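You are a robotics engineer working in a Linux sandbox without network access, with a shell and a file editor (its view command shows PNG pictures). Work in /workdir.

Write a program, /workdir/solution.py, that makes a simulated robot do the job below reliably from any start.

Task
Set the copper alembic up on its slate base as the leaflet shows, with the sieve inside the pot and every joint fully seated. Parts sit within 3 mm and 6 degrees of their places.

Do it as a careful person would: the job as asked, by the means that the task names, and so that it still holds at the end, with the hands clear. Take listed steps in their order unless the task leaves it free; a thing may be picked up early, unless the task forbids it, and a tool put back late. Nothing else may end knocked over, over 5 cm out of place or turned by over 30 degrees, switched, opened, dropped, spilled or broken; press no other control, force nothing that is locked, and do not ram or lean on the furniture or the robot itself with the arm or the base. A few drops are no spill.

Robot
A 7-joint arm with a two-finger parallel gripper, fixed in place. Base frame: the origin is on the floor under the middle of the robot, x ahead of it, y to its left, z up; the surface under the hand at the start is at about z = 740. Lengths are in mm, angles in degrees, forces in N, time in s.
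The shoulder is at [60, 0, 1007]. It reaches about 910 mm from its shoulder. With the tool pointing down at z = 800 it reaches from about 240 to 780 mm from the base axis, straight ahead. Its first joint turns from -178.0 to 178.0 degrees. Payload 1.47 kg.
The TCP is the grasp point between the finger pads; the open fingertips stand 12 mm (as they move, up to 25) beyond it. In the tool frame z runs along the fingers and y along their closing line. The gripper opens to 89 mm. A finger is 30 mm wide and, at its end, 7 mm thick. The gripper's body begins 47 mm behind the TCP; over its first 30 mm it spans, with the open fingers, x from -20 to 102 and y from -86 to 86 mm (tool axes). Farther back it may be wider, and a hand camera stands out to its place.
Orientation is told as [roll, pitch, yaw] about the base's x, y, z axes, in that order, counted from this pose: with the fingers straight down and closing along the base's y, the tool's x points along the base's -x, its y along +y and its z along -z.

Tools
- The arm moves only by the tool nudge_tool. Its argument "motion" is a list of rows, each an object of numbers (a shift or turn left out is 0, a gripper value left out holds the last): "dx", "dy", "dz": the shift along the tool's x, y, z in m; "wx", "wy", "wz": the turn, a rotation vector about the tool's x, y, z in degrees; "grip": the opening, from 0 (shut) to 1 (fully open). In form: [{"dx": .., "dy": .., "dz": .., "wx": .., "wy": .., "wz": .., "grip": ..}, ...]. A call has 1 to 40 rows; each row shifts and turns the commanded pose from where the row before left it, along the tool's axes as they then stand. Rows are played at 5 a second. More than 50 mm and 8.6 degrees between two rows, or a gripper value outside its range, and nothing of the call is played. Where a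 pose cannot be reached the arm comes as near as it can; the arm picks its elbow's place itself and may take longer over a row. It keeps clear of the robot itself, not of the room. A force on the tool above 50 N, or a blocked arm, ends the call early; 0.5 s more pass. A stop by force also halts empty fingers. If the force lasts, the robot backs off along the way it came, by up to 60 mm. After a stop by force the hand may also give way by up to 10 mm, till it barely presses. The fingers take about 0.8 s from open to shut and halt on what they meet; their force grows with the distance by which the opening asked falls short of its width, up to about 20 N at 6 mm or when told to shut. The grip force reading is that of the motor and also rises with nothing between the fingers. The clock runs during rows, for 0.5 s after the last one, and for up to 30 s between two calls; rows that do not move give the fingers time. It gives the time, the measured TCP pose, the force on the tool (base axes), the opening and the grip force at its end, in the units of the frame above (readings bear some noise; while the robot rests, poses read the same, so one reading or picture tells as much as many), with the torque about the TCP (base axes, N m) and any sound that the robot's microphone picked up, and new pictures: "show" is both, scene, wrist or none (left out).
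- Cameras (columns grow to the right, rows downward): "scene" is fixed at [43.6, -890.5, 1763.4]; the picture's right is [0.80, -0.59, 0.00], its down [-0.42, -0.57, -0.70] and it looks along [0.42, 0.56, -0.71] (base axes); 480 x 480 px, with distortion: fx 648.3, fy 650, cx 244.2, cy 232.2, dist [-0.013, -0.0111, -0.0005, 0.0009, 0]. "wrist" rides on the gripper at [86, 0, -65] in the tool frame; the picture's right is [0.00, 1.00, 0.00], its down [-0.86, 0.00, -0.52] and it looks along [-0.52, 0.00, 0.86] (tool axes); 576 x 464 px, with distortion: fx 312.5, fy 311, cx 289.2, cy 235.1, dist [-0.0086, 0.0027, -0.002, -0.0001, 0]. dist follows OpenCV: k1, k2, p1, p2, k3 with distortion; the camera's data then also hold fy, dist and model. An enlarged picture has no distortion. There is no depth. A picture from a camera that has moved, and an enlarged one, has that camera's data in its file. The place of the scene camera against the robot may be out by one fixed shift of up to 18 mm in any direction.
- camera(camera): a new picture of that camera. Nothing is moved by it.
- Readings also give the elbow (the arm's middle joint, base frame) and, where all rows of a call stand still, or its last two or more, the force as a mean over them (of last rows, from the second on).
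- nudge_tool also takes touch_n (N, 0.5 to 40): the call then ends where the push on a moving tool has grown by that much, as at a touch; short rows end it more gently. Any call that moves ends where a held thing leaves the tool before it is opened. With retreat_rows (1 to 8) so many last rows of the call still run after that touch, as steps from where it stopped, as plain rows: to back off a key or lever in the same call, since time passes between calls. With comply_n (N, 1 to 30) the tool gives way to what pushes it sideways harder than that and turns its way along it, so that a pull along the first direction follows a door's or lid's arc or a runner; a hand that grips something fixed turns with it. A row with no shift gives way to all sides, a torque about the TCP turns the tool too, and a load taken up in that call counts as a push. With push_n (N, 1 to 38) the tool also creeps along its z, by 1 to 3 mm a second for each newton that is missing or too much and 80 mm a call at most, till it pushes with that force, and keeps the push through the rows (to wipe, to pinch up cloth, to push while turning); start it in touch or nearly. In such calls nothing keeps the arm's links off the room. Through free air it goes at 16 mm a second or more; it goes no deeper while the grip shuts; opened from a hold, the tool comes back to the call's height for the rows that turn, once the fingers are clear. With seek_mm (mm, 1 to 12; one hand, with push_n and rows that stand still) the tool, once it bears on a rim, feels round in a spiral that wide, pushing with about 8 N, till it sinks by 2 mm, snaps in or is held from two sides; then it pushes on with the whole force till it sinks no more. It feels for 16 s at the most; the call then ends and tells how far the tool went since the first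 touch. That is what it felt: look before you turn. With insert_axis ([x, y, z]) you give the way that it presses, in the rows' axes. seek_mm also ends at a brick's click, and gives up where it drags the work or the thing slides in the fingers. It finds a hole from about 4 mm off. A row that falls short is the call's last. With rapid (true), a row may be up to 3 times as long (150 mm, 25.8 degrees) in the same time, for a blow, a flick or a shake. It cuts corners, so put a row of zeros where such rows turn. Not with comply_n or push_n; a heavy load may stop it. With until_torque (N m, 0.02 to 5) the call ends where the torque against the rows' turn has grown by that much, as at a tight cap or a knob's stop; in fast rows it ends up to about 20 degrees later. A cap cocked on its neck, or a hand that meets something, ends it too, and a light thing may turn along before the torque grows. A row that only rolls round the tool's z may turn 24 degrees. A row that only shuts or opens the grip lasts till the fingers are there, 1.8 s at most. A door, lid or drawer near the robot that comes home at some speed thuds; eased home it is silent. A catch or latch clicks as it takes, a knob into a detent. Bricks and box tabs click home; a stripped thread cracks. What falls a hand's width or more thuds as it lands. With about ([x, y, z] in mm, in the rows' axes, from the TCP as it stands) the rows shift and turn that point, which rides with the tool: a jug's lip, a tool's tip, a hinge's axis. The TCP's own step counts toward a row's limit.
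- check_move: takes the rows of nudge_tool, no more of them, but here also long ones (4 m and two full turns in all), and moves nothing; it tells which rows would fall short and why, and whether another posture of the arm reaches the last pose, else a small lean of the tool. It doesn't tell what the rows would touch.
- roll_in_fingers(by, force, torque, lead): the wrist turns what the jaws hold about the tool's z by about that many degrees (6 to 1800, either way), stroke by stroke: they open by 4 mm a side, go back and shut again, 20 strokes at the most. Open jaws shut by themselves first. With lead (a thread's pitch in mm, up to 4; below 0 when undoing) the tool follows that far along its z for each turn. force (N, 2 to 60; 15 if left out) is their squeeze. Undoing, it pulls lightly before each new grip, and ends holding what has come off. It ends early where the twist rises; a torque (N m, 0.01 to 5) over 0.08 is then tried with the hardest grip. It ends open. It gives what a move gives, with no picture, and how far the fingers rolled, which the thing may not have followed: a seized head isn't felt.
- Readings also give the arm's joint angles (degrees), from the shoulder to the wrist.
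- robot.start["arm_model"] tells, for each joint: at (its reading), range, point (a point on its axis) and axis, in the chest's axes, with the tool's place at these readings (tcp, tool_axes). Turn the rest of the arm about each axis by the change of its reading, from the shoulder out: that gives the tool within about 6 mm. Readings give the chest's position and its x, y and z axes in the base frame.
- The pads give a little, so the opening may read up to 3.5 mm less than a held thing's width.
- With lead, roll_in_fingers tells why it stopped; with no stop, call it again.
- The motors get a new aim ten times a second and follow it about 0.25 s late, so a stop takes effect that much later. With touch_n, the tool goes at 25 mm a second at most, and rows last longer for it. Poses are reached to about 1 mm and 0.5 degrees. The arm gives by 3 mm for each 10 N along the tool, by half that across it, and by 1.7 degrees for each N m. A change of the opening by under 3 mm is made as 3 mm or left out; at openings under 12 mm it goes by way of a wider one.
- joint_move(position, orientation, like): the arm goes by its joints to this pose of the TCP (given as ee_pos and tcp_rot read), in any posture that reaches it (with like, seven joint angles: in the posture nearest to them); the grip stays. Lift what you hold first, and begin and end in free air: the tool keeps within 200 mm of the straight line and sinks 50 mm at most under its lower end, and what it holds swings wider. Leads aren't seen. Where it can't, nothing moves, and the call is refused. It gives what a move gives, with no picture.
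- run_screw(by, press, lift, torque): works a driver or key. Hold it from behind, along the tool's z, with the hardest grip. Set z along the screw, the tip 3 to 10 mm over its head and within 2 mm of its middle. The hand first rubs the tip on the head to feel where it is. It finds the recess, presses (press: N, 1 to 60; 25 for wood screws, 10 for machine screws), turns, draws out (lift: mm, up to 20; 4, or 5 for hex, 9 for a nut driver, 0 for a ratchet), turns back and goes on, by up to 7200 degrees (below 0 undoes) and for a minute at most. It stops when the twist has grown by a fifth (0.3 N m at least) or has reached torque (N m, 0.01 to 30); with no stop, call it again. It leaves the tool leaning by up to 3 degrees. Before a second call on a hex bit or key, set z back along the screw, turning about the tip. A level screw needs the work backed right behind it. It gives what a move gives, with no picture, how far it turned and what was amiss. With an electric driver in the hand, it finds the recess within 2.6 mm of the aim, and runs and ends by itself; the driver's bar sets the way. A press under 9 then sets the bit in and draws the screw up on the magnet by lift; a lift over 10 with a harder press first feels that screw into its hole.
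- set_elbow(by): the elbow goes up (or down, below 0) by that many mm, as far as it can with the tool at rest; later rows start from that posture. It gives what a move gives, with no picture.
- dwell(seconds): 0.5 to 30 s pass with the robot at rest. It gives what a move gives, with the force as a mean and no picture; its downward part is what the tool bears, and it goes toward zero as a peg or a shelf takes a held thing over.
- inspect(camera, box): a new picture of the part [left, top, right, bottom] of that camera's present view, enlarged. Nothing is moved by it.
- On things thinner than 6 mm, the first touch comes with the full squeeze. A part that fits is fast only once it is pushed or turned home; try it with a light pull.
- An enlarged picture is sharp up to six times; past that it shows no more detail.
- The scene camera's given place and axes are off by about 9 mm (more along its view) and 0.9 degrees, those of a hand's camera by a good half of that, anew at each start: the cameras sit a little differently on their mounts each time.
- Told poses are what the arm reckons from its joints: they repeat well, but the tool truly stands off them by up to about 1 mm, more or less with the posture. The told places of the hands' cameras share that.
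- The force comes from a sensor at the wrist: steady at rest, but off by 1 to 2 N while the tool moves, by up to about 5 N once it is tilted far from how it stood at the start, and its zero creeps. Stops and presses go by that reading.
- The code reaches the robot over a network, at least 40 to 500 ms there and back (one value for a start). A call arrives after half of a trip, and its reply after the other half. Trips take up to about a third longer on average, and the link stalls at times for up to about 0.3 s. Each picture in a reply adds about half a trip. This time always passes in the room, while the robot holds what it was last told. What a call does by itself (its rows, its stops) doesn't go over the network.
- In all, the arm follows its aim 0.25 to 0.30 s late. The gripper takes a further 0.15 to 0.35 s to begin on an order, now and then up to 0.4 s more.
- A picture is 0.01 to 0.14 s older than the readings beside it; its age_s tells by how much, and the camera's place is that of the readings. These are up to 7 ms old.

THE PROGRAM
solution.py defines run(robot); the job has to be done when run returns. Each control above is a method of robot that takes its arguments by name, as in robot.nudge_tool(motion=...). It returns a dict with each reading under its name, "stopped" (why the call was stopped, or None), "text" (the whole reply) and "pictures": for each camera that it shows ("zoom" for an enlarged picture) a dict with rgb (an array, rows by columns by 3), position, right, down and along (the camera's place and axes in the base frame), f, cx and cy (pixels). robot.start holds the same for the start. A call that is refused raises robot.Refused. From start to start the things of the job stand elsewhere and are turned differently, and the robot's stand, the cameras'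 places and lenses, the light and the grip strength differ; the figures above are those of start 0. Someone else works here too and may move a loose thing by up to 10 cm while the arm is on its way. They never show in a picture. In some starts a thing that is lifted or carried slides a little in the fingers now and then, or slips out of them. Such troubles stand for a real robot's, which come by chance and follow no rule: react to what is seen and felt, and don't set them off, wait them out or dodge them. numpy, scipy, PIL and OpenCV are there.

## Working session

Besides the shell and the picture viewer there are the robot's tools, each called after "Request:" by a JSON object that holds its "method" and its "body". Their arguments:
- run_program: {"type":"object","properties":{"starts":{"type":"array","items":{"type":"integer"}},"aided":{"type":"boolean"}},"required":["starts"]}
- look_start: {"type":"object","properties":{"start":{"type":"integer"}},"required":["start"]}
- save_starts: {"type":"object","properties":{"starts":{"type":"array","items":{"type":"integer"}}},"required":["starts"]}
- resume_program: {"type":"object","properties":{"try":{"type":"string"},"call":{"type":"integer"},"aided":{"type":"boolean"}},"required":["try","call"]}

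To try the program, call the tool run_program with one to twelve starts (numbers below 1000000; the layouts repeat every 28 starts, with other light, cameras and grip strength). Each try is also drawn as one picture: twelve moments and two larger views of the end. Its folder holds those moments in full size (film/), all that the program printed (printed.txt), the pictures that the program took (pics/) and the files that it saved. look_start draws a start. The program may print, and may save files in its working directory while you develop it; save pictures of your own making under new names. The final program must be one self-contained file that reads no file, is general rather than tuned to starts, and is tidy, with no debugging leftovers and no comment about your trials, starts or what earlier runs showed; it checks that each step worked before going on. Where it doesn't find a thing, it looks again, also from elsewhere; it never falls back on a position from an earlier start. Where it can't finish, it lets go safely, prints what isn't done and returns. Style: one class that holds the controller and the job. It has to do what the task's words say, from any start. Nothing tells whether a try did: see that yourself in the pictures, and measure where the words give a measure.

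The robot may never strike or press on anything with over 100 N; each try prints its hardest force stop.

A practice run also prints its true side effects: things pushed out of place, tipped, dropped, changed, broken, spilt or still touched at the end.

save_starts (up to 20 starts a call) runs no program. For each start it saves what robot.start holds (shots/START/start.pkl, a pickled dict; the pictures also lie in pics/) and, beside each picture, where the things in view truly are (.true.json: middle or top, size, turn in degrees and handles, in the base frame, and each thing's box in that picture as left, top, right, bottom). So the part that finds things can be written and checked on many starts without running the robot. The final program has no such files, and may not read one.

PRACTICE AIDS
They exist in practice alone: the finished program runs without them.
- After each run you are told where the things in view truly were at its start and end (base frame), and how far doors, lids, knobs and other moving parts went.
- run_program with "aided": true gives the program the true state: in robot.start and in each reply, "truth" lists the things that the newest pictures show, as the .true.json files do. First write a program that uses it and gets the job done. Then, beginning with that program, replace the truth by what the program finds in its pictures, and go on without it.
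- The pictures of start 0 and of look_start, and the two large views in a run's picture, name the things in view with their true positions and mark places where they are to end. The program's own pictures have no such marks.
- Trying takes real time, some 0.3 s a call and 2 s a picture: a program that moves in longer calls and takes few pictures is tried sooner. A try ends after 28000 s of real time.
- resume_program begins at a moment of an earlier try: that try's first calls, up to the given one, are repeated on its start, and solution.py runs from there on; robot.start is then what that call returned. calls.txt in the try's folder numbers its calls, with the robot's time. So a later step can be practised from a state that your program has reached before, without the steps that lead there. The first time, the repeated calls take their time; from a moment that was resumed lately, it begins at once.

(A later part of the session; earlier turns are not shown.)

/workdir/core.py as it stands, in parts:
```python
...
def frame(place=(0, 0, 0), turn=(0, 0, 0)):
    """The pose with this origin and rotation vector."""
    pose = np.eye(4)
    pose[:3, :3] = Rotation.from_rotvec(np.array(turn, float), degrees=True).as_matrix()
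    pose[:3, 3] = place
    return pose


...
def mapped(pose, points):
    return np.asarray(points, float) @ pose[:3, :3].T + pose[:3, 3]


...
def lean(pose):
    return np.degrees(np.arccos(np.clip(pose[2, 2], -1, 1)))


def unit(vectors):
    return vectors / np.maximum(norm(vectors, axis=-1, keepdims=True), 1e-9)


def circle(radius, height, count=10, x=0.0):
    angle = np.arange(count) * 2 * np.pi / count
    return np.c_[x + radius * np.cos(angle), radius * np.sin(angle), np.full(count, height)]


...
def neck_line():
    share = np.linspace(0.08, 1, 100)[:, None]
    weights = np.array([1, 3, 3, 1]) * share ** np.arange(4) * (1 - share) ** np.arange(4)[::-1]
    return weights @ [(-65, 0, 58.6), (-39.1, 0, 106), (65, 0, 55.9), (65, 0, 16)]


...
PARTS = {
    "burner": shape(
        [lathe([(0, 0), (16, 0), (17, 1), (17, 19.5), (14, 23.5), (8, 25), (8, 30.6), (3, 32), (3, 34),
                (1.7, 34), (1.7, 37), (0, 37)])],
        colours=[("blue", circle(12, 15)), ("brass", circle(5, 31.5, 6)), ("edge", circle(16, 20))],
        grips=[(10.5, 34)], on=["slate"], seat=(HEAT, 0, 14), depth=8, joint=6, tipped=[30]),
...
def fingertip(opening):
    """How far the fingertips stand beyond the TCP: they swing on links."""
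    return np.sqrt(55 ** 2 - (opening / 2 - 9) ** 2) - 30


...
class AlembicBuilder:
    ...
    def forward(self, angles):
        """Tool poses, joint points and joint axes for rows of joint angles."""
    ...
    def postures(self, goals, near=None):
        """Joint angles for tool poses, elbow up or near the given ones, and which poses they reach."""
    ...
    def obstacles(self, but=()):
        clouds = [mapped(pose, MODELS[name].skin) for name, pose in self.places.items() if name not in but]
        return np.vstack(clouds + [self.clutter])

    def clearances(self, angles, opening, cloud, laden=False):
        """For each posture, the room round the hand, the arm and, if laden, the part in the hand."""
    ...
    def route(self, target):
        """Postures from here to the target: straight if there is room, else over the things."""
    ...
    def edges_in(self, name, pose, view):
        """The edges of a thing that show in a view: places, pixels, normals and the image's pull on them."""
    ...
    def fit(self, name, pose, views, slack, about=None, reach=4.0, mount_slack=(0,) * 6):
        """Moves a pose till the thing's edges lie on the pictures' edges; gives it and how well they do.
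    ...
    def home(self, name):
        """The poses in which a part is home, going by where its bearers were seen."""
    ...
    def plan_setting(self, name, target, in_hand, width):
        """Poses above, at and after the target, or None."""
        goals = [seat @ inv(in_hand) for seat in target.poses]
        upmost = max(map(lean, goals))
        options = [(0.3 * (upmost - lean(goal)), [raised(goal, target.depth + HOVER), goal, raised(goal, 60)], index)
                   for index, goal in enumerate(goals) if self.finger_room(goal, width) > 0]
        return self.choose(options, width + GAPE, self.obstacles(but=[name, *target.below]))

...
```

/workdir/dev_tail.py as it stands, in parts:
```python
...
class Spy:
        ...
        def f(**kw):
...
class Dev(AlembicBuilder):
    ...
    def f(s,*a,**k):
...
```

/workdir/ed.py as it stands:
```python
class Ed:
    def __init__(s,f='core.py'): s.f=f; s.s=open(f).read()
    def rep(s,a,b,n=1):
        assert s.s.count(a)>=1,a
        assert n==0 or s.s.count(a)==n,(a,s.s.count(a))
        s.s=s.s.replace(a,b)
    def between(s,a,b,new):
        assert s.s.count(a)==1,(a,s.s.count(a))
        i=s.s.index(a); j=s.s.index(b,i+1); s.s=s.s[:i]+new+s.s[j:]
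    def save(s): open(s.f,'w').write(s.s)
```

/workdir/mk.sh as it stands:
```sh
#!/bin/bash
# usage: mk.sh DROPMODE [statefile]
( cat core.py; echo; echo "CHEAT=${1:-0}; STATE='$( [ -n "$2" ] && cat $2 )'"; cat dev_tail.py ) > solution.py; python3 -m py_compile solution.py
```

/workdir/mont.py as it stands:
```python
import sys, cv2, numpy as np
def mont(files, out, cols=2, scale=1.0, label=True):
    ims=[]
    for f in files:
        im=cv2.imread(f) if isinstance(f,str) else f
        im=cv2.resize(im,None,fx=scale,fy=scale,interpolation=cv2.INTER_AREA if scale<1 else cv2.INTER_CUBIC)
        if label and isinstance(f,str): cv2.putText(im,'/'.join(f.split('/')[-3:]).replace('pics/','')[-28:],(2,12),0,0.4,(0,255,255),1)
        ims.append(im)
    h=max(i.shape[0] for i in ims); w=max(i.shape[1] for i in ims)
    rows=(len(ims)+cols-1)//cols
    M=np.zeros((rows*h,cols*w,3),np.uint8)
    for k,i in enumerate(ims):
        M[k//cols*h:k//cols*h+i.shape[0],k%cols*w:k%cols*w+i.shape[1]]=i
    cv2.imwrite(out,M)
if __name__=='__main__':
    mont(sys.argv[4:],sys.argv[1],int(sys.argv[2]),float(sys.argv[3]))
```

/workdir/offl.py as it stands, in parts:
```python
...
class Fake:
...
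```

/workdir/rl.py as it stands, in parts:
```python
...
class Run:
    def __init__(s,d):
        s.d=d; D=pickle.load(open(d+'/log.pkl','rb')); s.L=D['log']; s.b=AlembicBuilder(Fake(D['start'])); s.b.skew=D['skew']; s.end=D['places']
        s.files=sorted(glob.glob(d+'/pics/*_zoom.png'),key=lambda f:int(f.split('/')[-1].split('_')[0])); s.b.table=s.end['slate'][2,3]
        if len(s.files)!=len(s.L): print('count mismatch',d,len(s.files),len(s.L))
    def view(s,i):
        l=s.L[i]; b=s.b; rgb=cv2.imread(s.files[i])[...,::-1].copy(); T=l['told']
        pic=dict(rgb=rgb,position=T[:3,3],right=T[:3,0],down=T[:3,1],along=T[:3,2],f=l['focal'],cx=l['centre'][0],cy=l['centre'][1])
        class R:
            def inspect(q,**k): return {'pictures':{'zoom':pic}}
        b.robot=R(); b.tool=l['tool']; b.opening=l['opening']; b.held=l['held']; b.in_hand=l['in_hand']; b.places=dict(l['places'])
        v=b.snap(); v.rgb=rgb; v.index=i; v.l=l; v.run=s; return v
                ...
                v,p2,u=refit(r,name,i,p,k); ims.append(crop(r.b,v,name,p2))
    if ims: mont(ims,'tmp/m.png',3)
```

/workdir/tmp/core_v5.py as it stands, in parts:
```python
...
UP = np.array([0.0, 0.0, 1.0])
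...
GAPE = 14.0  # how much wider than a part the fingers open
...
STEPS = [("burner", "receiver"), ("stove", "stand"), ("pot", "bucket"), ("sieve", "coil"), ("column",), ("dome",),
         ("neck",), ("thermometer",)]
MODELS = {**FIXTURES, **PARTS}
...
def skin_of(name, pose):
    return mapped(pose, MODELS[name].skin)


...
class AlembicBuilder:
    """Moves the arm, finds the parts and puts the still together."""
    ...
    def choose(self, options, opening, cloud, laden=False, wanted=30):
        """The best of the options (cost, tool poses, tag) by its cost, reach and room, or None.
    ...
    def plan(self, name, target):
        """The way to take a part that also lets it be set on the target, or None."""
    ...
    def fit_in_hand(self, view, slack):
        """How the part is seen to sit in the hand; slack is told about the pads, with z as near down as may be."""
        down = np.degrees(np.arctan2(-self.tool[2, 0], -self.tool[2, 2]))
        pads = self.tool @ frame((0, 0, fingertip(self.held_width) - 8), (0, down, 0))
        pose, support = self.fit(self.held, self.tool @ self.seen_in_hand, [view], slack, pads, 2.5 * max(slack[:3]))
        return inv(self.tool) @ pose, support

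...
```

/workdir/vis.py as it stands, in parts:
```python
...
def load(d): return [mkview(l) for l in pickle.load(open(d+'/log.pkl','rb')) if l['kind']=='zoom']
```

```bash
cd /workdir && awk '/call 79[0-9]/{f=1} f' runs/022_start25/dbg.txt | cut -c1-330 | sed -n 1,60p
```

```text
      > look_again  call 790 t 1664
   joint_move 801 like [62.6, -1.4, -0.2, 122.8, 30.8, 56.7, -94.3] got [46.0, -1.4, 16.4, 122.7, 30.9, 57.0, -94.5]
        > settle_doubt  call 803 t 1684
   joint_move 808 like [71.0, 4.3, -0.2, 117.4, -5.6, 59.6, -73.2] got [69.6, 4.4, 1.3, 117.3, -5.7, 59.7, -73.3]
          doubt thermometer -> m0.34 c0.54 lean90 err [0.3, 0.3, -0.2] tilt 89.9/90
         found thermometer m0.34 x0.05 e0 lean90/90 
      < look_again  None w88.4
  < set_aside thermometer True w88.4
< install thermometer None w88.4
> install thermometer call 810 t 1708
  < plan thermometer w34 lean0 set90 r47 c8 q[65.0, 20.0, 0.0, 128.0, 0.0, 33.0, 110.0] w88.4
  > take thermometer call 813 t 1717
       fit thermometer [19] u0.38 d [0.1, -0.0, 0.0] [-0.0, 0.0, 0.2] err [0.4, 0.3, -0.2] tilt 89.9/90
       fit thermometer [20] u0.39 d [0.1, 0.0, 0.4] [-0.6, -0.6, 0.2] err [0.5, 0.3, 0.2] tilt 90.8/90
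       fit thermometer [21] u0.54 d [0.0, 0.1, 0.5] [-0.2, -0.2, 0.1] err [0.4, 0.4, 0.3] tilt 90.2/90
      grip bias [0.0, -0.6, -0.6] [-0.0, 0.3, -0.1] w33.3 True
  < take thermometer True w33.3
  > put thermometer call 827 t 1744
      slid [0.0, -0.0, 0.0] [0.0, -0.0, 0.0] view 23 true [-0.0, 0.1, 0.3] err [-0.1, -0.3, 0.1] tilt 89.8/90
      < look_closely neck False w33.3
      < travel  False w33.3
    < insert  False w33.3
      slid [0.0, -0.0, 0.0] [0.0, -0.0, 0.0] view 24 true [-0.0, 0.1, 0.3] err [-0.1, -0.3, 0.1] tilt 89.8/90
      < look_closely neck False w33.3
      < travel  False w33.3
    < insert  False w33.3
      slid [0.0, -0.0, 0.0] [0.0, -0.0, 0.0] view 25 true [-0.0, 0.1, 0.3] err [-0.1, -0.3, 0.1] tilt 89.8/90
      < travel  False w33.3
    < insert  False w33.3
      slid [0.0, -0.0, 0.0] [0.0, -0.0, 0.0] view 26 true [-0.0, 0.1, 0.3] err [-0.1, -0.3, 0.1] tilt 89.8/90
      < travel  False w33.3
    < insert  False w33.3
      slid [0.0, -0.0, 0.0] [0.0, -0.0, 0.0] view 27 true [-0.0, 0.1, 0.3] err [-0.1, -0.3, 0.1] tilt 89.8/90
      < travel  False w33.3
    < insert  False w33.3
      slid [0.0, -0.0, 0.0] [0.0, -0.0, 0.0] view 28 true [-0.0, 0.1, 0.3] err [-0.1, -0.3, 0.1] tilt 89.8/90
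      < travel  False w33.3
    < insert  False w33.3
  < put thermometer False w33.3
  > recover thermometer call 833 t 1744
    > set_down  call 833 t 1744
      > put thermometer call 833 t 1744
          slid [0.0, -0.0, 0.0] [0.0, -0.0, 0.0] view 29 true [-0.0, 0.1, 0.3] err [-0.1, -0.3, 0.1] tilt 89.8/90
      < put thermometer False w33.3
      > put thermometer call 834 t 1744
          slid [0.0, -0.0, 0.0] [0.0, -0.0, 0.0] view 30 true [-0.0, 0.1, 0.3] err [-0.1, -0.3, 0.1] tilt 89.8/90
      < put thermometer False w33.3
      > put thermometer call 835 t 1744
          slid [0.0, -0.0, 0.0] [0.0, -0.0, 0.0] view 31 true [-0.0, 0.1, 0.3] err [-0.1, -0.3, 0.1] tilt 89.8/90
      < put thermometer False w33.3
      > put thermometer call 836 t 1744
          slid [0.0, -0.0, 0.0] [0.0, -0.0, 0.0] view 32 true [-0.0, 0.1, 0.3] err [-0.1, -0.3, 0.1] tilt 89.8/90
   joint_move 839 like [58.1, 37.0, 1.1, 92.9, 7.3, 83.4, 11.2] got [57.0, 37.2, 2.5, 92.5, 6.5, 83.7, 11.6]
            slid [0.0, -0.0, 0.0] [0.0, -0.0, 0.0] view 33 true [0.1, 0.2, 0.2] err [0.1, -0.1, -0.0] tilt 55.8/56
              touch: False off goal [0.4, 0.4, 6.2] F [-0.4, -1.6, 1.1] call 845
            gap 0.2 drift [0.4, 0.4] call 845
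             fit thermometer [34] u0.45 d [0.5, 0.8, 0.0] [0.0, -0.0, 0.3] err [0.4, 0.1, -0.3] tilt 56.0/55
      < put thermometer True w88.7
      > put thermometer call 851 t 1783
      < put thermometer False w88.7
```

```bash
cd /workdir && sed -n 1,150p runs/023_start22/dbg.txt | grep -v "joint_move\|home\|doubt" | cut -c1-200 | head -110
```

```text
> install neck call 620 t 1182
  < plan neck w10 lean32 set105 r5 c131 q[35.0, 56.0, -1.0, 63.0, -3.0, 92.0, 44.0] w88.9
  > set_aside neck call 623 t 1190
    < plan neck None w88.9
    < plan neck None w88.9
    < plan neck w10 lean31 set107 r10 c61 q[36.0, 57.0, -1.0, 61.0, -6.0, 92.0, 33.0] w88.9
    > take neck call 623 t 1190
         fit neck [1] u0.53 d [0.7, 0.3, 0.0] [0.0, 0.0, 0.1] err [-0.2, -0.2, 0.5] tilt 81.2/81
         fit neck [2] u0.45 d [-0.5, -0.2, -0.4] [0.1, 0.3, -0.3] err [-0.7, -0.4, 0.1] tilt 81.3/81
         fit neck [3] u0.45 d [-0.9, -0.5, -0.6] [0.2, 0.3, -0.1] err [-1.1, -0.7, -0.1] tilt 81.3/81
   NOTE moved neck call 636 [489.0, 331.0, 757.0] -> [493.0, 332.0, 758.0] tilt 87
        grip bias [1.2, -0.7, -0.0] [0.2, -0.2, 0.3] w9.9 True
    < take neck True w9.9
    > put neck call 639 t 1235
        slid [-0.0, 0.0, 0.0] [0.0, 0.0, -0.0] view 5 true [1.0, -1.0, 1.5] err [-4.2, -2.2, 2.0] tilt 81.3/87
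          slid [0.0, 0.0, 0.0] [0.0, -0.0, -0.0] view 6 true [1.6, -1.1, 2.2] err [5.0, 1.6, -2.2] tilt 127.7/136
            touch: False off goal [-0.5, 1.2, 4.1] F [-0.9, -0.4, 0.2] call 650
          gap -1.9 drift [-0.5, 1.2] call 650
           fit neck [7] u0.09 d [-2.8, -1.6, 0.0] [0.0, 0.0, 0.2] err [16.1, 9.2, 15.8] tilt 127.8/97
        < sharpen neck False w88.9
      < let_go neck False w88.9
    < put neck False w88.9
    > recover neck call 656 t 1270
      > check_towers  call 659 t 1276
      < check_towers  None w88.9
      > look_again  call 674 t 1320
         found neck m0.43 x0.25 e1 lean97/97 
      < look_again  None w88.9
  < set_aside neck True w88.9
< install neck None w88.9
> install neck call 693 t 1359
  < plan neck None w88.9
  > set_aside neck call 697 t 1366
    < plan neck None w88.9
    < plan neck w10 lean10 set93 r30 c12 q[81.0, 28.0, -2.0, 113.0, -9.0, 46.0, 101.0] w88.9
    > take neck call 697 t 1366
         fit neck [19] u0.51 d [0.2, 0.4, 0.0] [0.0, -0.0, -0.1] err [0.6, 1.4, 0.5] tilt 96.7/97
         fit neck [20] u0.64 d [-0.4, 0.4, -0.9] [-0.8, -0.1, 0.6] err [0.2, 1.9, -0.4] tilt 97.3/97
         fit neck [21] u0.66 d [-0.2, -0.2, -0.8] [-0.1, 0.5, -0.0] err [0.4, 1.2, -0.3] tilt 97.0/97
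   NOTE moved neck call 711 [193.0, 442.0, 749.0] -> [188.0, 443.0, 753.0] tilt 105
        grip bias [-0.8, 0.1, -1.2] [-0.1, 0.0, 0.1] w9.9 True
    < take neck True w9.9
    > put neck call 714 t 1396
        slid [-12.9, -0.0, 4.2] [-0.0, 2.1, -0.0] view 23 true [0.0, 0.9, 1.6] err [-6.0, 4.9, -8.1] tilt 96.3/106
          slid [0.0, 0.0, 0.0] [0.0, 0.0, -0.0] view 24 true [-0.2, 1.4, 1.8] err [-5.0, 6.2, -7.7] tilt 90.0/99
          gap -6.6 drift [-0.2, 0.6] call 721
      < insert  False w9.9
        slid [0.0, 0.0, 0.0] [-0.0, 0.0, -0.0] view 25 true [-1.0, 1.2, 0.5] err [-4.1, 5.8, -8.8] tilt 90.0/100
          slid [-1.4, 0.0, 0.2] [0.0, 0.6, -0.0] view 26 true [-0.5, 1.2, 0.8] err [-6.0, 6.3, -9.1] tilt 89.9/100
          gap -6.0 drift [0.1, 0.1] call 730
      < insert  False w9.9
        slid [0.0, 0.0, -0.0] [-0.0, -0.0, 0.0] view 27 true [-1.0, 1.3, 1.1] err [-5.6, 6.4, -8.7] tilt 90.1/100
          slid [0.0, 0.0, -0.0] [-0.0, -0.0, 0.0] view 28 true [-0.7, 1.4, 1.0] err [-5.8, 6.6, -8.8] tilt 90.1/100
          gap -6.5 drift [-0.4, 0.9] call 738
      < insert  False w9.9
        slid [0.0, 0.0, -0.0] [-0.0, -0.0, 0.0] view 29 true [-0.7, 0.8, 0.7] err [-5.9, 6.0, -9.1] tilt 90.1/100
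          slid [0.0, 0.0, -0.0] [-0.0, -0.0, 0.0] view 30 true [-1.3, 1.9, 0.8] err [-5.1, 6.8, -8.9] tilt 90.1/100
          gap -6.2 drift [-0.5, 0.8] call 748
      < insert  False w9.9
        slid [0.1, 0.0, -0.9] [-0.0, -0.0, 0.0] view 31 true [-1.1, 1.2, 0.5] err [-5.4, 6.2, -8.2] tilt 90.1/100
          slid [0.0, 0.0, 0.0] [-0.0, 0.0, 0.0] view 32 true [-1.2, 1.9, 0.7] err [-5.2, 6.8, -8.0] tilt 90.1/100
          gap -5.9 drift [-0.0, -0.1] call 757
      < insert  False w9.9
        slid [0.0, 0.0, 0.0] [0.0, 0.0, -0.0] view 33 true [-0.9, 0.9, 0.4] err [-5.6, 5.9, -8.5] tilt 90.0/100
          slid [0.0, 0.0, 0.0] [-0.0, 0.0, -0.0] view 34 true [-1.4, 1.6, 0.2] err [-4.9, 6.5, -8.6] tilt 90.0/100
          gap -5.7 drift [-0.2, 0.5] call 765
      < insert  False w9.9
    < put neck False w9.9
    > recover neck call 766 t 1482
      > set_down  call 766 t 1482
        > put neck call 766 t 1482
            slid [0.0, 0.0, 0.0] [-0.0, 0.0, -0.0] view 35 true [-1.1, 1.4, 0.4] err [-5.3, 6.4, -8.4] tilt 89.6/100
              slid [-0.5, -0.0, -0.1] [-0.0, -0.0, -0.0] view 36 true [-0.9, 2.6, 1.1] err [-0.9, 11.7, 3.9] tilt 0.2/14
                touch: False off goal [-0.5, 0.8, 26.6] F [-0.8, -0.7, -0.2] call 778
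                touch: False off goal [1.8, -0.5, 12.6] F [-0.5, -0.4, 0.3] call 779
                touch: False off goal [0.5, 0.9, 12.0] F [-0.4, -0.6, 0.1] call 780
                touch: False off goal [1.8, 1.4, 9.1] F [-1.0, -1.3, -0.3] call 781
              gap 3.1 drift [3.6, 2.6] call 781
          < insert  False w0.0
        < put neck False w0.0
        > put neck call 782 t 1520
        < put neck False w0.0
        > put neck call 782 t 1520
        < put neck False w0.0
        > put neck call 782 t 1520
        < put neck False w0.0
        > put neck call 782 t 1520
        < put neck False w0.0
      < set_down  None w0.0
      > check_towers  call 785 t 1527
      < check_towers  None w88.9
      > look_again  call 800 t 1571
         found neck m0.50 x0.24 e1 lean98/97 
      < look_again  None w88.9
  < set_aside neck True w88.9
< install neck None w88.9
> install neck call 821 t 1615
  < plan neck None w88.9
  > set_aside neck call 824 t 1625
    < plan neck None w88.9
    < plan neck None w88.9
    < plan neck None w88.9
    < plan neck None w88.9
    < plan neck None w88.9
  < set_aside neck False w88.9
  > make_room neck call 824 t 1625
  < make_room neck False w88.9
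  > recover neck call 824 t 1625
    > check_towers  call 827 t 1629
    < check_towers  None w88.9
```

```bash
cd /workdir && cat > t33.py <<'E'
import sys
from rl import *
r=Run('runs/022_start25'); b=r.b
l=r.L[24]; b.places=dict(l['places']); b.done=list(l['done']); b.held=l['held']; b.in_hand=l['in_hand']; b.tool=b.aim=l['tool']; b.opening=l['opening']; b.held_width=34
D=pickle.load(open(r.d+'/log.pkl','rb')); b.clutter=D['clutter']
b.angles=b.postures([b.tool],np.array([65.0, 20.0, 0.0, 128.0, 0.0, 33.0, 110.0]))[0][0]
n='thermometer'; t=b.home(n); p=b.plan_setting(n,t,b.in_hand,34)
print(np.round(b.angles),np.round(p.angles),p.room); print(np.round(p.poses[0],2)); print(np.round(b.tool,2))
room,c=b.route(p.angles[0]); print(room); print(np.round(c))
path=np.vstack([np.linspace(a,bb,12) for a,bb in zip(c,c[1:])]); T=b.forward(path)[0]
cl=b.clearances(path,b.opening,b.obstacles(),True)
for q,t,x in zip(path,T,cl): print(np.round(q),np.round(t[:3,3]),round(lean(t)),round(x))
print(np.round(b.places['slate'],1))
E
python3 t33.py
```

```text
count mismatch runs/022_start25 59 58
[ 65.  14.  -0. 127.   0.  39. 110.] [[  8.  46.  11.  73.  69. 112.  59.]
 [  8.  49.  11.  74.  67. 111.  56.]
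 [  8.  44.  12.  73.  70. 112.  62.]] 56.53750291384614
[[-0.00000e+00 -7.10000e-01 -7.10000e-01  4.95800e+02]
 [ 0.00000e+00 -7.10000e-01  7.10000e-01  3.69870e+02]
 [-1.00000e+00  0.00000e+00  0.00000e+00  1.04062e+03]
 [ 0.00000e+00  0.00000e+00  0.00000e+00  1.00000e+00]]
[[ 7.000e-01 -7.100e-01  0.000e+00  2.629e+02]
 [-7.100e-01 -7.000e-01  1.000e-02  4.298e+02]
 [-1.000e-02 -1.000e-02 -1.000e+00  8.163e+02]
 [ 0.000e+00  0.000e+00  0.000e+00  1.000e+00]]
-13.206954983329794
[[ 65.  14.  -0. 127.   0.  39. 110.]
 [ 65.   1.  -0. 116.   0.  63. 110.]
 [  8.  46.  11.  73.  69. 112.  59.]]
[ 65.  14.  -0. 127.   0.  39. 110.] [263. 430. 816.] 180 44
[ 65.  13.  -0. 126.   0.  41. 110.] [264. 432. 829.] 180 57
[ 65.  11.  -0. 125.   0.  43. 110.] [265. 434. 842.] 180 70
[ 65.  10.  -0. 124.   0.  45. 110.] [265. 435. 856.] 180 84
[ 65.   9.  -0. 123.   0.  47. 110.] [266. 436. 869.] 180 97
[ 65.   8.  -0. 122.   0.  50. 110.] [266. 436. 883.] 180 105
[ 65.   7.  -0. 121.   0.  52. 110.] [266. 436. 897.] 180 108
[ 65.   6.  -0. 120.   0.  54. 110.] [266. 436. 910.] 180 112
[ 65.   4.  -0. 119.   0.  56. 110.] [265. 435. 924.] 180 118
[ 65.   3.  -0. 118.   0.  58. 110.] [265. 434. 938.] 180 125
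[ 65.   2.  -0. 117.   0.  60. 110.] [264. 432. 952.] 180 130
[ 65.   1.  -0. 116.   0.  63. 110.] [263. 430. 966.] 180 134
[ 65.   1.  -0. 116.   0.  63. 110.] [263. 430. 966.] 180 134
[ 60.   5.   1. 112.   6.  67. 105.] [275. 425. 956.] 173 117
[ 54.   9.   2. 108.  13.  72. 101.] [286. 423. 948.] 165 98
[ 49.  13.   3. 104.  19.  76.  96.] [297. 422. 944.] 157 79
[ 44.  17.   4. 101.  25.  80.  92.] [309. 424. 943.] 149 64
[39. 21.  5. 97. 31. 85. 87.] [324. 426. 947.] 141 43
[34. 25.  6. 93. 37. 89. 82.] [342. 427. 954.] 133 20
[29. 30.  7. 89. 44. 94. 78.] [365. 427. 966.] 124 3
[23. 34.  8. 85. 50. 98. 73.] [393. 423. 981.] 115 -8
[ 18.  38.   9.  81.  56. 103.  69.] [424. 413. 999.] 107 -6
[ 13.  42.  10.  77.  62. 107.  64.] [ 459.  396. 1019.] 98 -6
[  8.  46.  11.  73.  69. 112.  59.] [ 496.  370. 1041.] 90 -13
[[ 7.000e-01  7.000e-01  0.000e+00  5.304e+02]
 [-7.000e-01  7.000e-01  0.000e+00  3.325e+02]
 [ 0.000e+00  0.000e+00  1.000e+00  7.400e+02]
 [ 0.000e+00  0.000e+00  0.000e+00  1.000e+00]]
```

```bash
cd /workdir && cat > t34.py <<'E'
import sys
from rl import *
r=Run('runs/023_start22'); b=r.b
print(len(r.files),len(r.L)); print([f.split('/')[-1] for f in r.files[:8]],[l['call'] for l in r.L[:8]])
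r.files=[f for f in r.files if int(f.split('/')[-1].split('_')[0]) in {l['call'] for l in r.L}] ; print(len(r.files))
ims=[]
for i in (3,4,5,21,22,23):
    v=r.view(i); l=v.l
    p=l['tool']@l['in_hand'] if l['held'] else l['places']['neck']
    im=v.rgb[...,::-1].copy(); _,e,_,_=b.edges_in('neck',p,v)
    for x in e: cv2.circle(im,tuple(np.round(x*8).astype(int)),7,(0,255,0),-1,cv2.LINE_AA,3)
    ims.append(im)
mont(ims,'tmp/m.png',3)
E
python3 t34.py
```

```text
count mismatch runs/023_start22 128 127
128 127
['677_zoom.png', '680_zoom.png', '685_zoom.png', '688_zoom.png', '693_zoom.png', '696_zoom.png', '698_zoom.png', '704_zoom.png'] [623, 628, 631, 635, 638, 640, 646, 656]
23Traceback (most recent call last):
  File "/workdir/t34.py", line 8, in <module>
    v=r.view(i); l=v.l
  File "/workdir/rl.py", line 12, in view
    l=s.L[i]; b=s.b; rgb=cv2.imread(s.files[i])[...,::-1].copy(); T=l['told']
                                    ~~~~~~~^^^
IndexError: list index out of range
```

View /workdir/tmp/m.png

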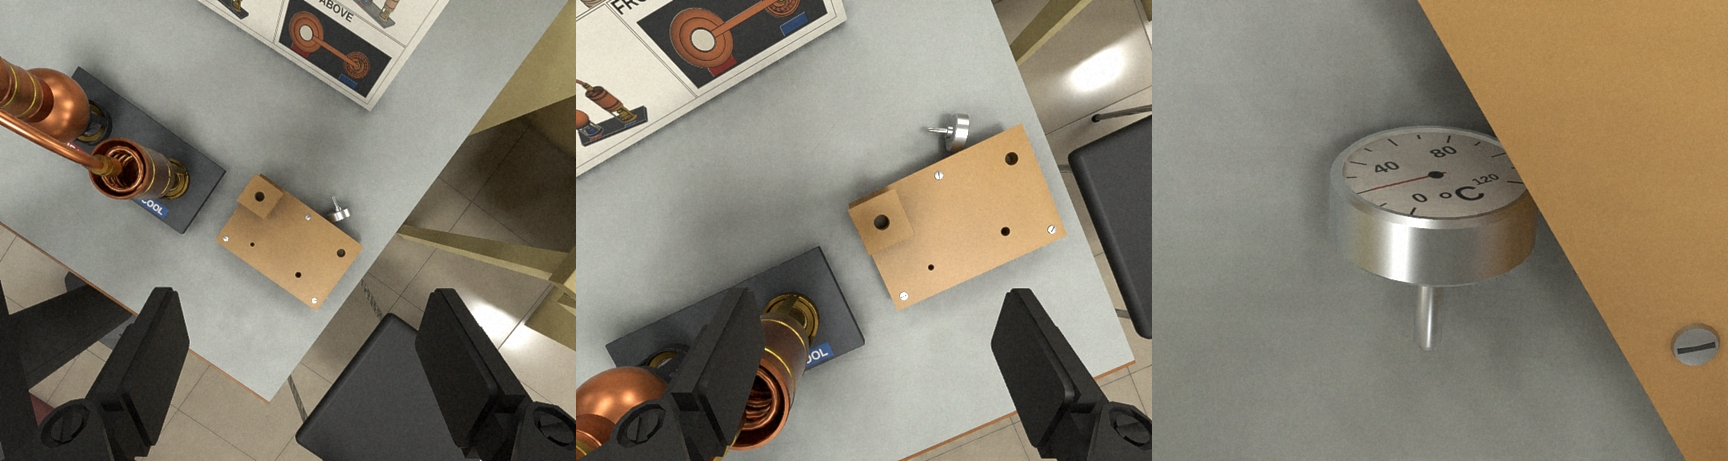

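```bash
cd /workdir && sed -i 's/^        if len(s.files)!=len(s.L): print/        if len(s.files)==len(s.L)+1: s.files=s.files[1:]\n        if len(s.files)!=len(s.L): print/' rl.py && sed -i '/^r.files=/d;/^print(len/d' t34.py && python3 t34.py
```

```text
(no output)
```

View /workdir/tmp/m.png

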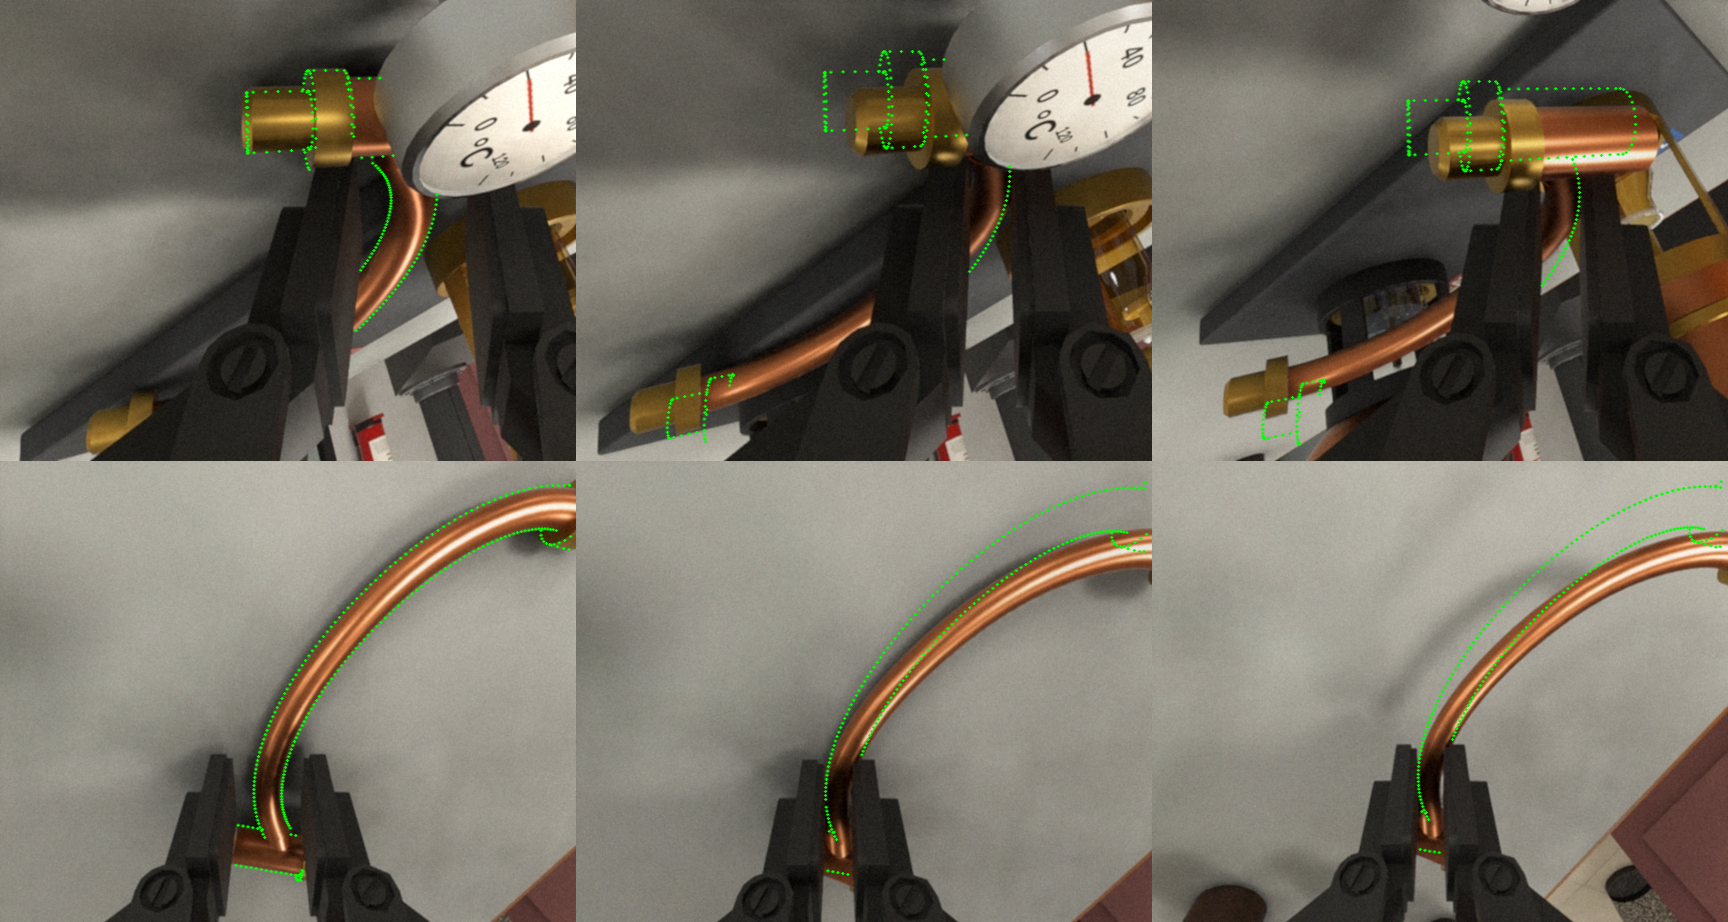

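```bash
cd /workdir && cat > t35.py <<'E'
import sys
from rl import *
L=neck_line(); s=np.r_[0,np.cumsum(norm(np.diff(L,axis=0),axis=1))]
for i in range(14,100,8):
    m=abs(s-s[i])<15; P=L[m]; d=unit(P[-1]-P[0]); print(i,np.round(L[i]),'sag',np.round(norm(np.cross(P-P[0],d),axis=1).max(),2))
r=Run('runs/023_start22'); b=r.b
for i in (4,5,6,22,23,24,25,35,36):
    v=r.view(i); l=v.l; b.held_width=10; first=r.L[4 if i<10 else 22]['in_hand']
    t=l['truth'].get('neck'); out=[]
    for sl,reach in (((1.5,0.5,1.5,5,5,5),6),((2,0.5,2,10,10,10),14)):
        pads=b.tool@frame((0,0,fingertip(10)-8))
        p,u=b.fit('neck',b.tool@first,[v],sl,pads,reach)
        out.append((round(u,2),np.round(mapped(p,(0,0,PARTS['neck'].height/2))-t['centre'],1).tolist(),round(lean(p),1),t['tilt']))
    print(i,out)
E
python3 t35.py
```

```text
14 [-40.   0.  77.] sag 1.94
22 [-28.   0.  78.] sag 1.59
30 [-15.   0.  77.] sag 1.07
38 [-2.  0. 74.] sag 0.81
46 [11.  0. 70.] sag 0.75
54 [24.  0. 64.] sag 0.73
62 [35.  0. 56.] sag 0.85
70 [46.  0. 48.] sag 1.06
78 [54.  0. 40.] sag 1.58
86 [61.  0. 31.] sag 2.37
94 [64.  0. 22.] sag 1.41
4 [(np.float64(0.22), [-2.8, -1.0, -0.2], np.float64(84.4), 87), (np.float64(0.34), [-0.9, 1.1, -0.5], np.float64(88.2), 87)]
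5 [(np.float64(0.22), [-3.2, -0.3, 3.2], np.float64(87.3), 87), (np.float64(0.39), [1.2, 0.6, -0.8], np.float64(85.3), 87)]
6 [(np.float64(0.17), [3.6, 1.2, -0.8], np.float64(132.5), 136), (np.float64(0.32), [1.7, -0.7, -3.0], np.float64(131.3), 136)]
22 [(np.float64(0.5), [2.6, -0.1, -1.8], np.float64(97.1), 105), (np.float64(0.65), [0.5, -1.5, -4.3], np.float64(97.7), 105)]
23 [(np.float64(0.73), [-0.6, 0.1, -2.9], np.float64(98.4), 106), (np.float64(0.76), [-0.4, -0.3, -2.9], np.float64(99.4), 106)]
24 [(np.float64(0.69), [-0.2, 0.6, -3.6], np.float64(92.2), 99), (np.float64(0.73), [-0.1, 0.5, -1.8], np.float64(96.0), 99)]
25 [(np.float64(0.75), [0.5, -0.1, -4.4], np.float64(91.1), 100), (np.float64(0.78), [0.5, -0.4, -4.7], np.float64(91.1), 100)]
35 [(np.float64(0.4), [0.8, 0.1, -2.0], np.float64(91.6), 100), (np.float64(0.79), [-0.1, -0.3, -4.4], np.float64(92.3), 100)]
36 [(np.float64(0.29), [2.3, -1.9, 5.0], np.float64(6.6), 14), (np.float64(0.62), [0.4, 1.7, 0.9], np.float64(11.2), 14)]
```

```bash
cd /workdir && cat > tmp/e1.py <<'E'
from ed import Ed
e=Ed()
e.rep('''    """Tool poses all along and round the neck's tube that slant by so much and keep off its other parts."""
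    line, skin, tools = neck_line(), PARTS["neck"].skin, []
    for point, along in zip(line[14::8], np.gradient(line, axis=0)[14::8]):
''','''    """Tool poses round the straighter part of the neck's tube that slant by so much and keep off the rest."""
    line, skin, tools = neck_line(), PARTS["neck"].skin, []
    for point, along in zip(line[30:71:8], np.gradient(line, axis=0)[30:71:8]):
''')
e.rep('''    def obstacles(self, but=()):
        clouds = [mapped(pose, MODELS[name].skin) for name, pose in self.places.items() if name not in but]
        return np.vstack(clouds + [self.clutter])
''','''    def obstacles(self, but=(), below=(), spot=UP):
        """Points on all things but the named ones; the bearers `below` don't count close to the spot."""
        clouds = {name: skin_of(name, pose) for name, pose in self.places.items() if name not in but}
        return np.vstack([cloud[norm(cloud - spot, axis=1) > 60] if name in below else cloud
                          for name, cloud in clouds.items()] + [self.clutter])
''')
e.rep('''        return options and self.choose(options, grips[0].width + GAPE, self.obstacles(but=[name, *beneath]))
''','''        if not options:
            return None
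        spot = np.mean([poses[1][:3, 3] for _, poses, _ in options], axis=0)
        return self.choose(options, grips[0].width + GAPE, self.obstacles([name], beneath, spot))
''')
e.rep('''        return self.choose(options, width + GAPE, self.obstacles(but=[name, *target.below]))
''','''        spot = np.mean(goals, axis=0)[:3, 3]
        return self.choose(options, width + GAPE, self.obstacles([name], target.below, spot))
''')
e.rep('''        for down, aside, gain in ((1.5, 0, 0.05), (4, 0, 0.05), (9, 0, 0.05), (2, 2, 0.12), (8, 8, 0.12)):
            pose, support = self.fit_in_hand(view, (aside, 0, down, 0, 1.5 * aside, 0))
''','''        slides = [((0, 0, down, 0, 0, 0), 0.05) for down in (1.5, 4, 9)]
        slides += [((far, 0, far, 0, 1.5 * far, 0), 0.12) for far in (2, 8)]
        slides += [((4, 0.5, 4, 8, 8, 8), 0.12)] * (self.held == "neck")
        for slack, gain in slides:
            pose, support = self.fit_in_hand(view, slack)
''')
e.save()
E
PYTHONPATH=. python3 tmp/e1.py && cat > t36.py <<'E'
"""offline plans for the untouched layouts: old vs new core"""
import sys,time,importlib.util
from rl import *
sp=importlib.util.spec_from_file_location('old','tmp/core_v5.py'); old=importlib.util.module_from_spec(sp); sp.loader.exec_module(old)
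ORDER=list(itertools.chain(*STEPS))
def show(p): return 'None' if not p else f'l{180-lean(p.poses[1]):.0f}/s{180-lean(p.tag.tool):.0f}/r{p.room:.0f}/c{p.cost:.0f}'
for d in sys.argv[1:]:
    r=Run('runs/'+d); b=r.b; b.held=None; D=pickle.load(open(r.d+'/log.pkl','rb')); o=old.AlembicBuilder(Fake(D['start'])); o.table=b.table
    first=[l for l in r.L if l['stack'] and l['stack'][0][0] in('install','take')][0]['places']
    for x in (b,o): x.places=dict(first); x.done=[]
    out=[]
    for n in ORDER:
        if n in b.places:
            A,B=(show(x.plan(n,x.home(n))) for x in (o,b))
            if A!=B: out.append(f'{n} {A} -> {B}')
        for x in (b,o): x.places[n]=x.home(n).poses[0]; x.done.append(n)
    print(d,out,flush=True)
E
OMP_NUM_THREADS=1 python3 t36.py 016_start19 016_start21 016_start22 016_start24 016_start25 016_start6 015_start11 015_start9
```

```text
016_start19 ['coil l22/s102/r30/c41 -> l22/s102/r30/c62']
016_start21 []
016_start22 []
016_start24 []
016_start25 []
016_start6 []
015_start11 []
015_start9 []
```

```bash
cd /workdir && ./mk.sh 0
```

```text
(no output)
```

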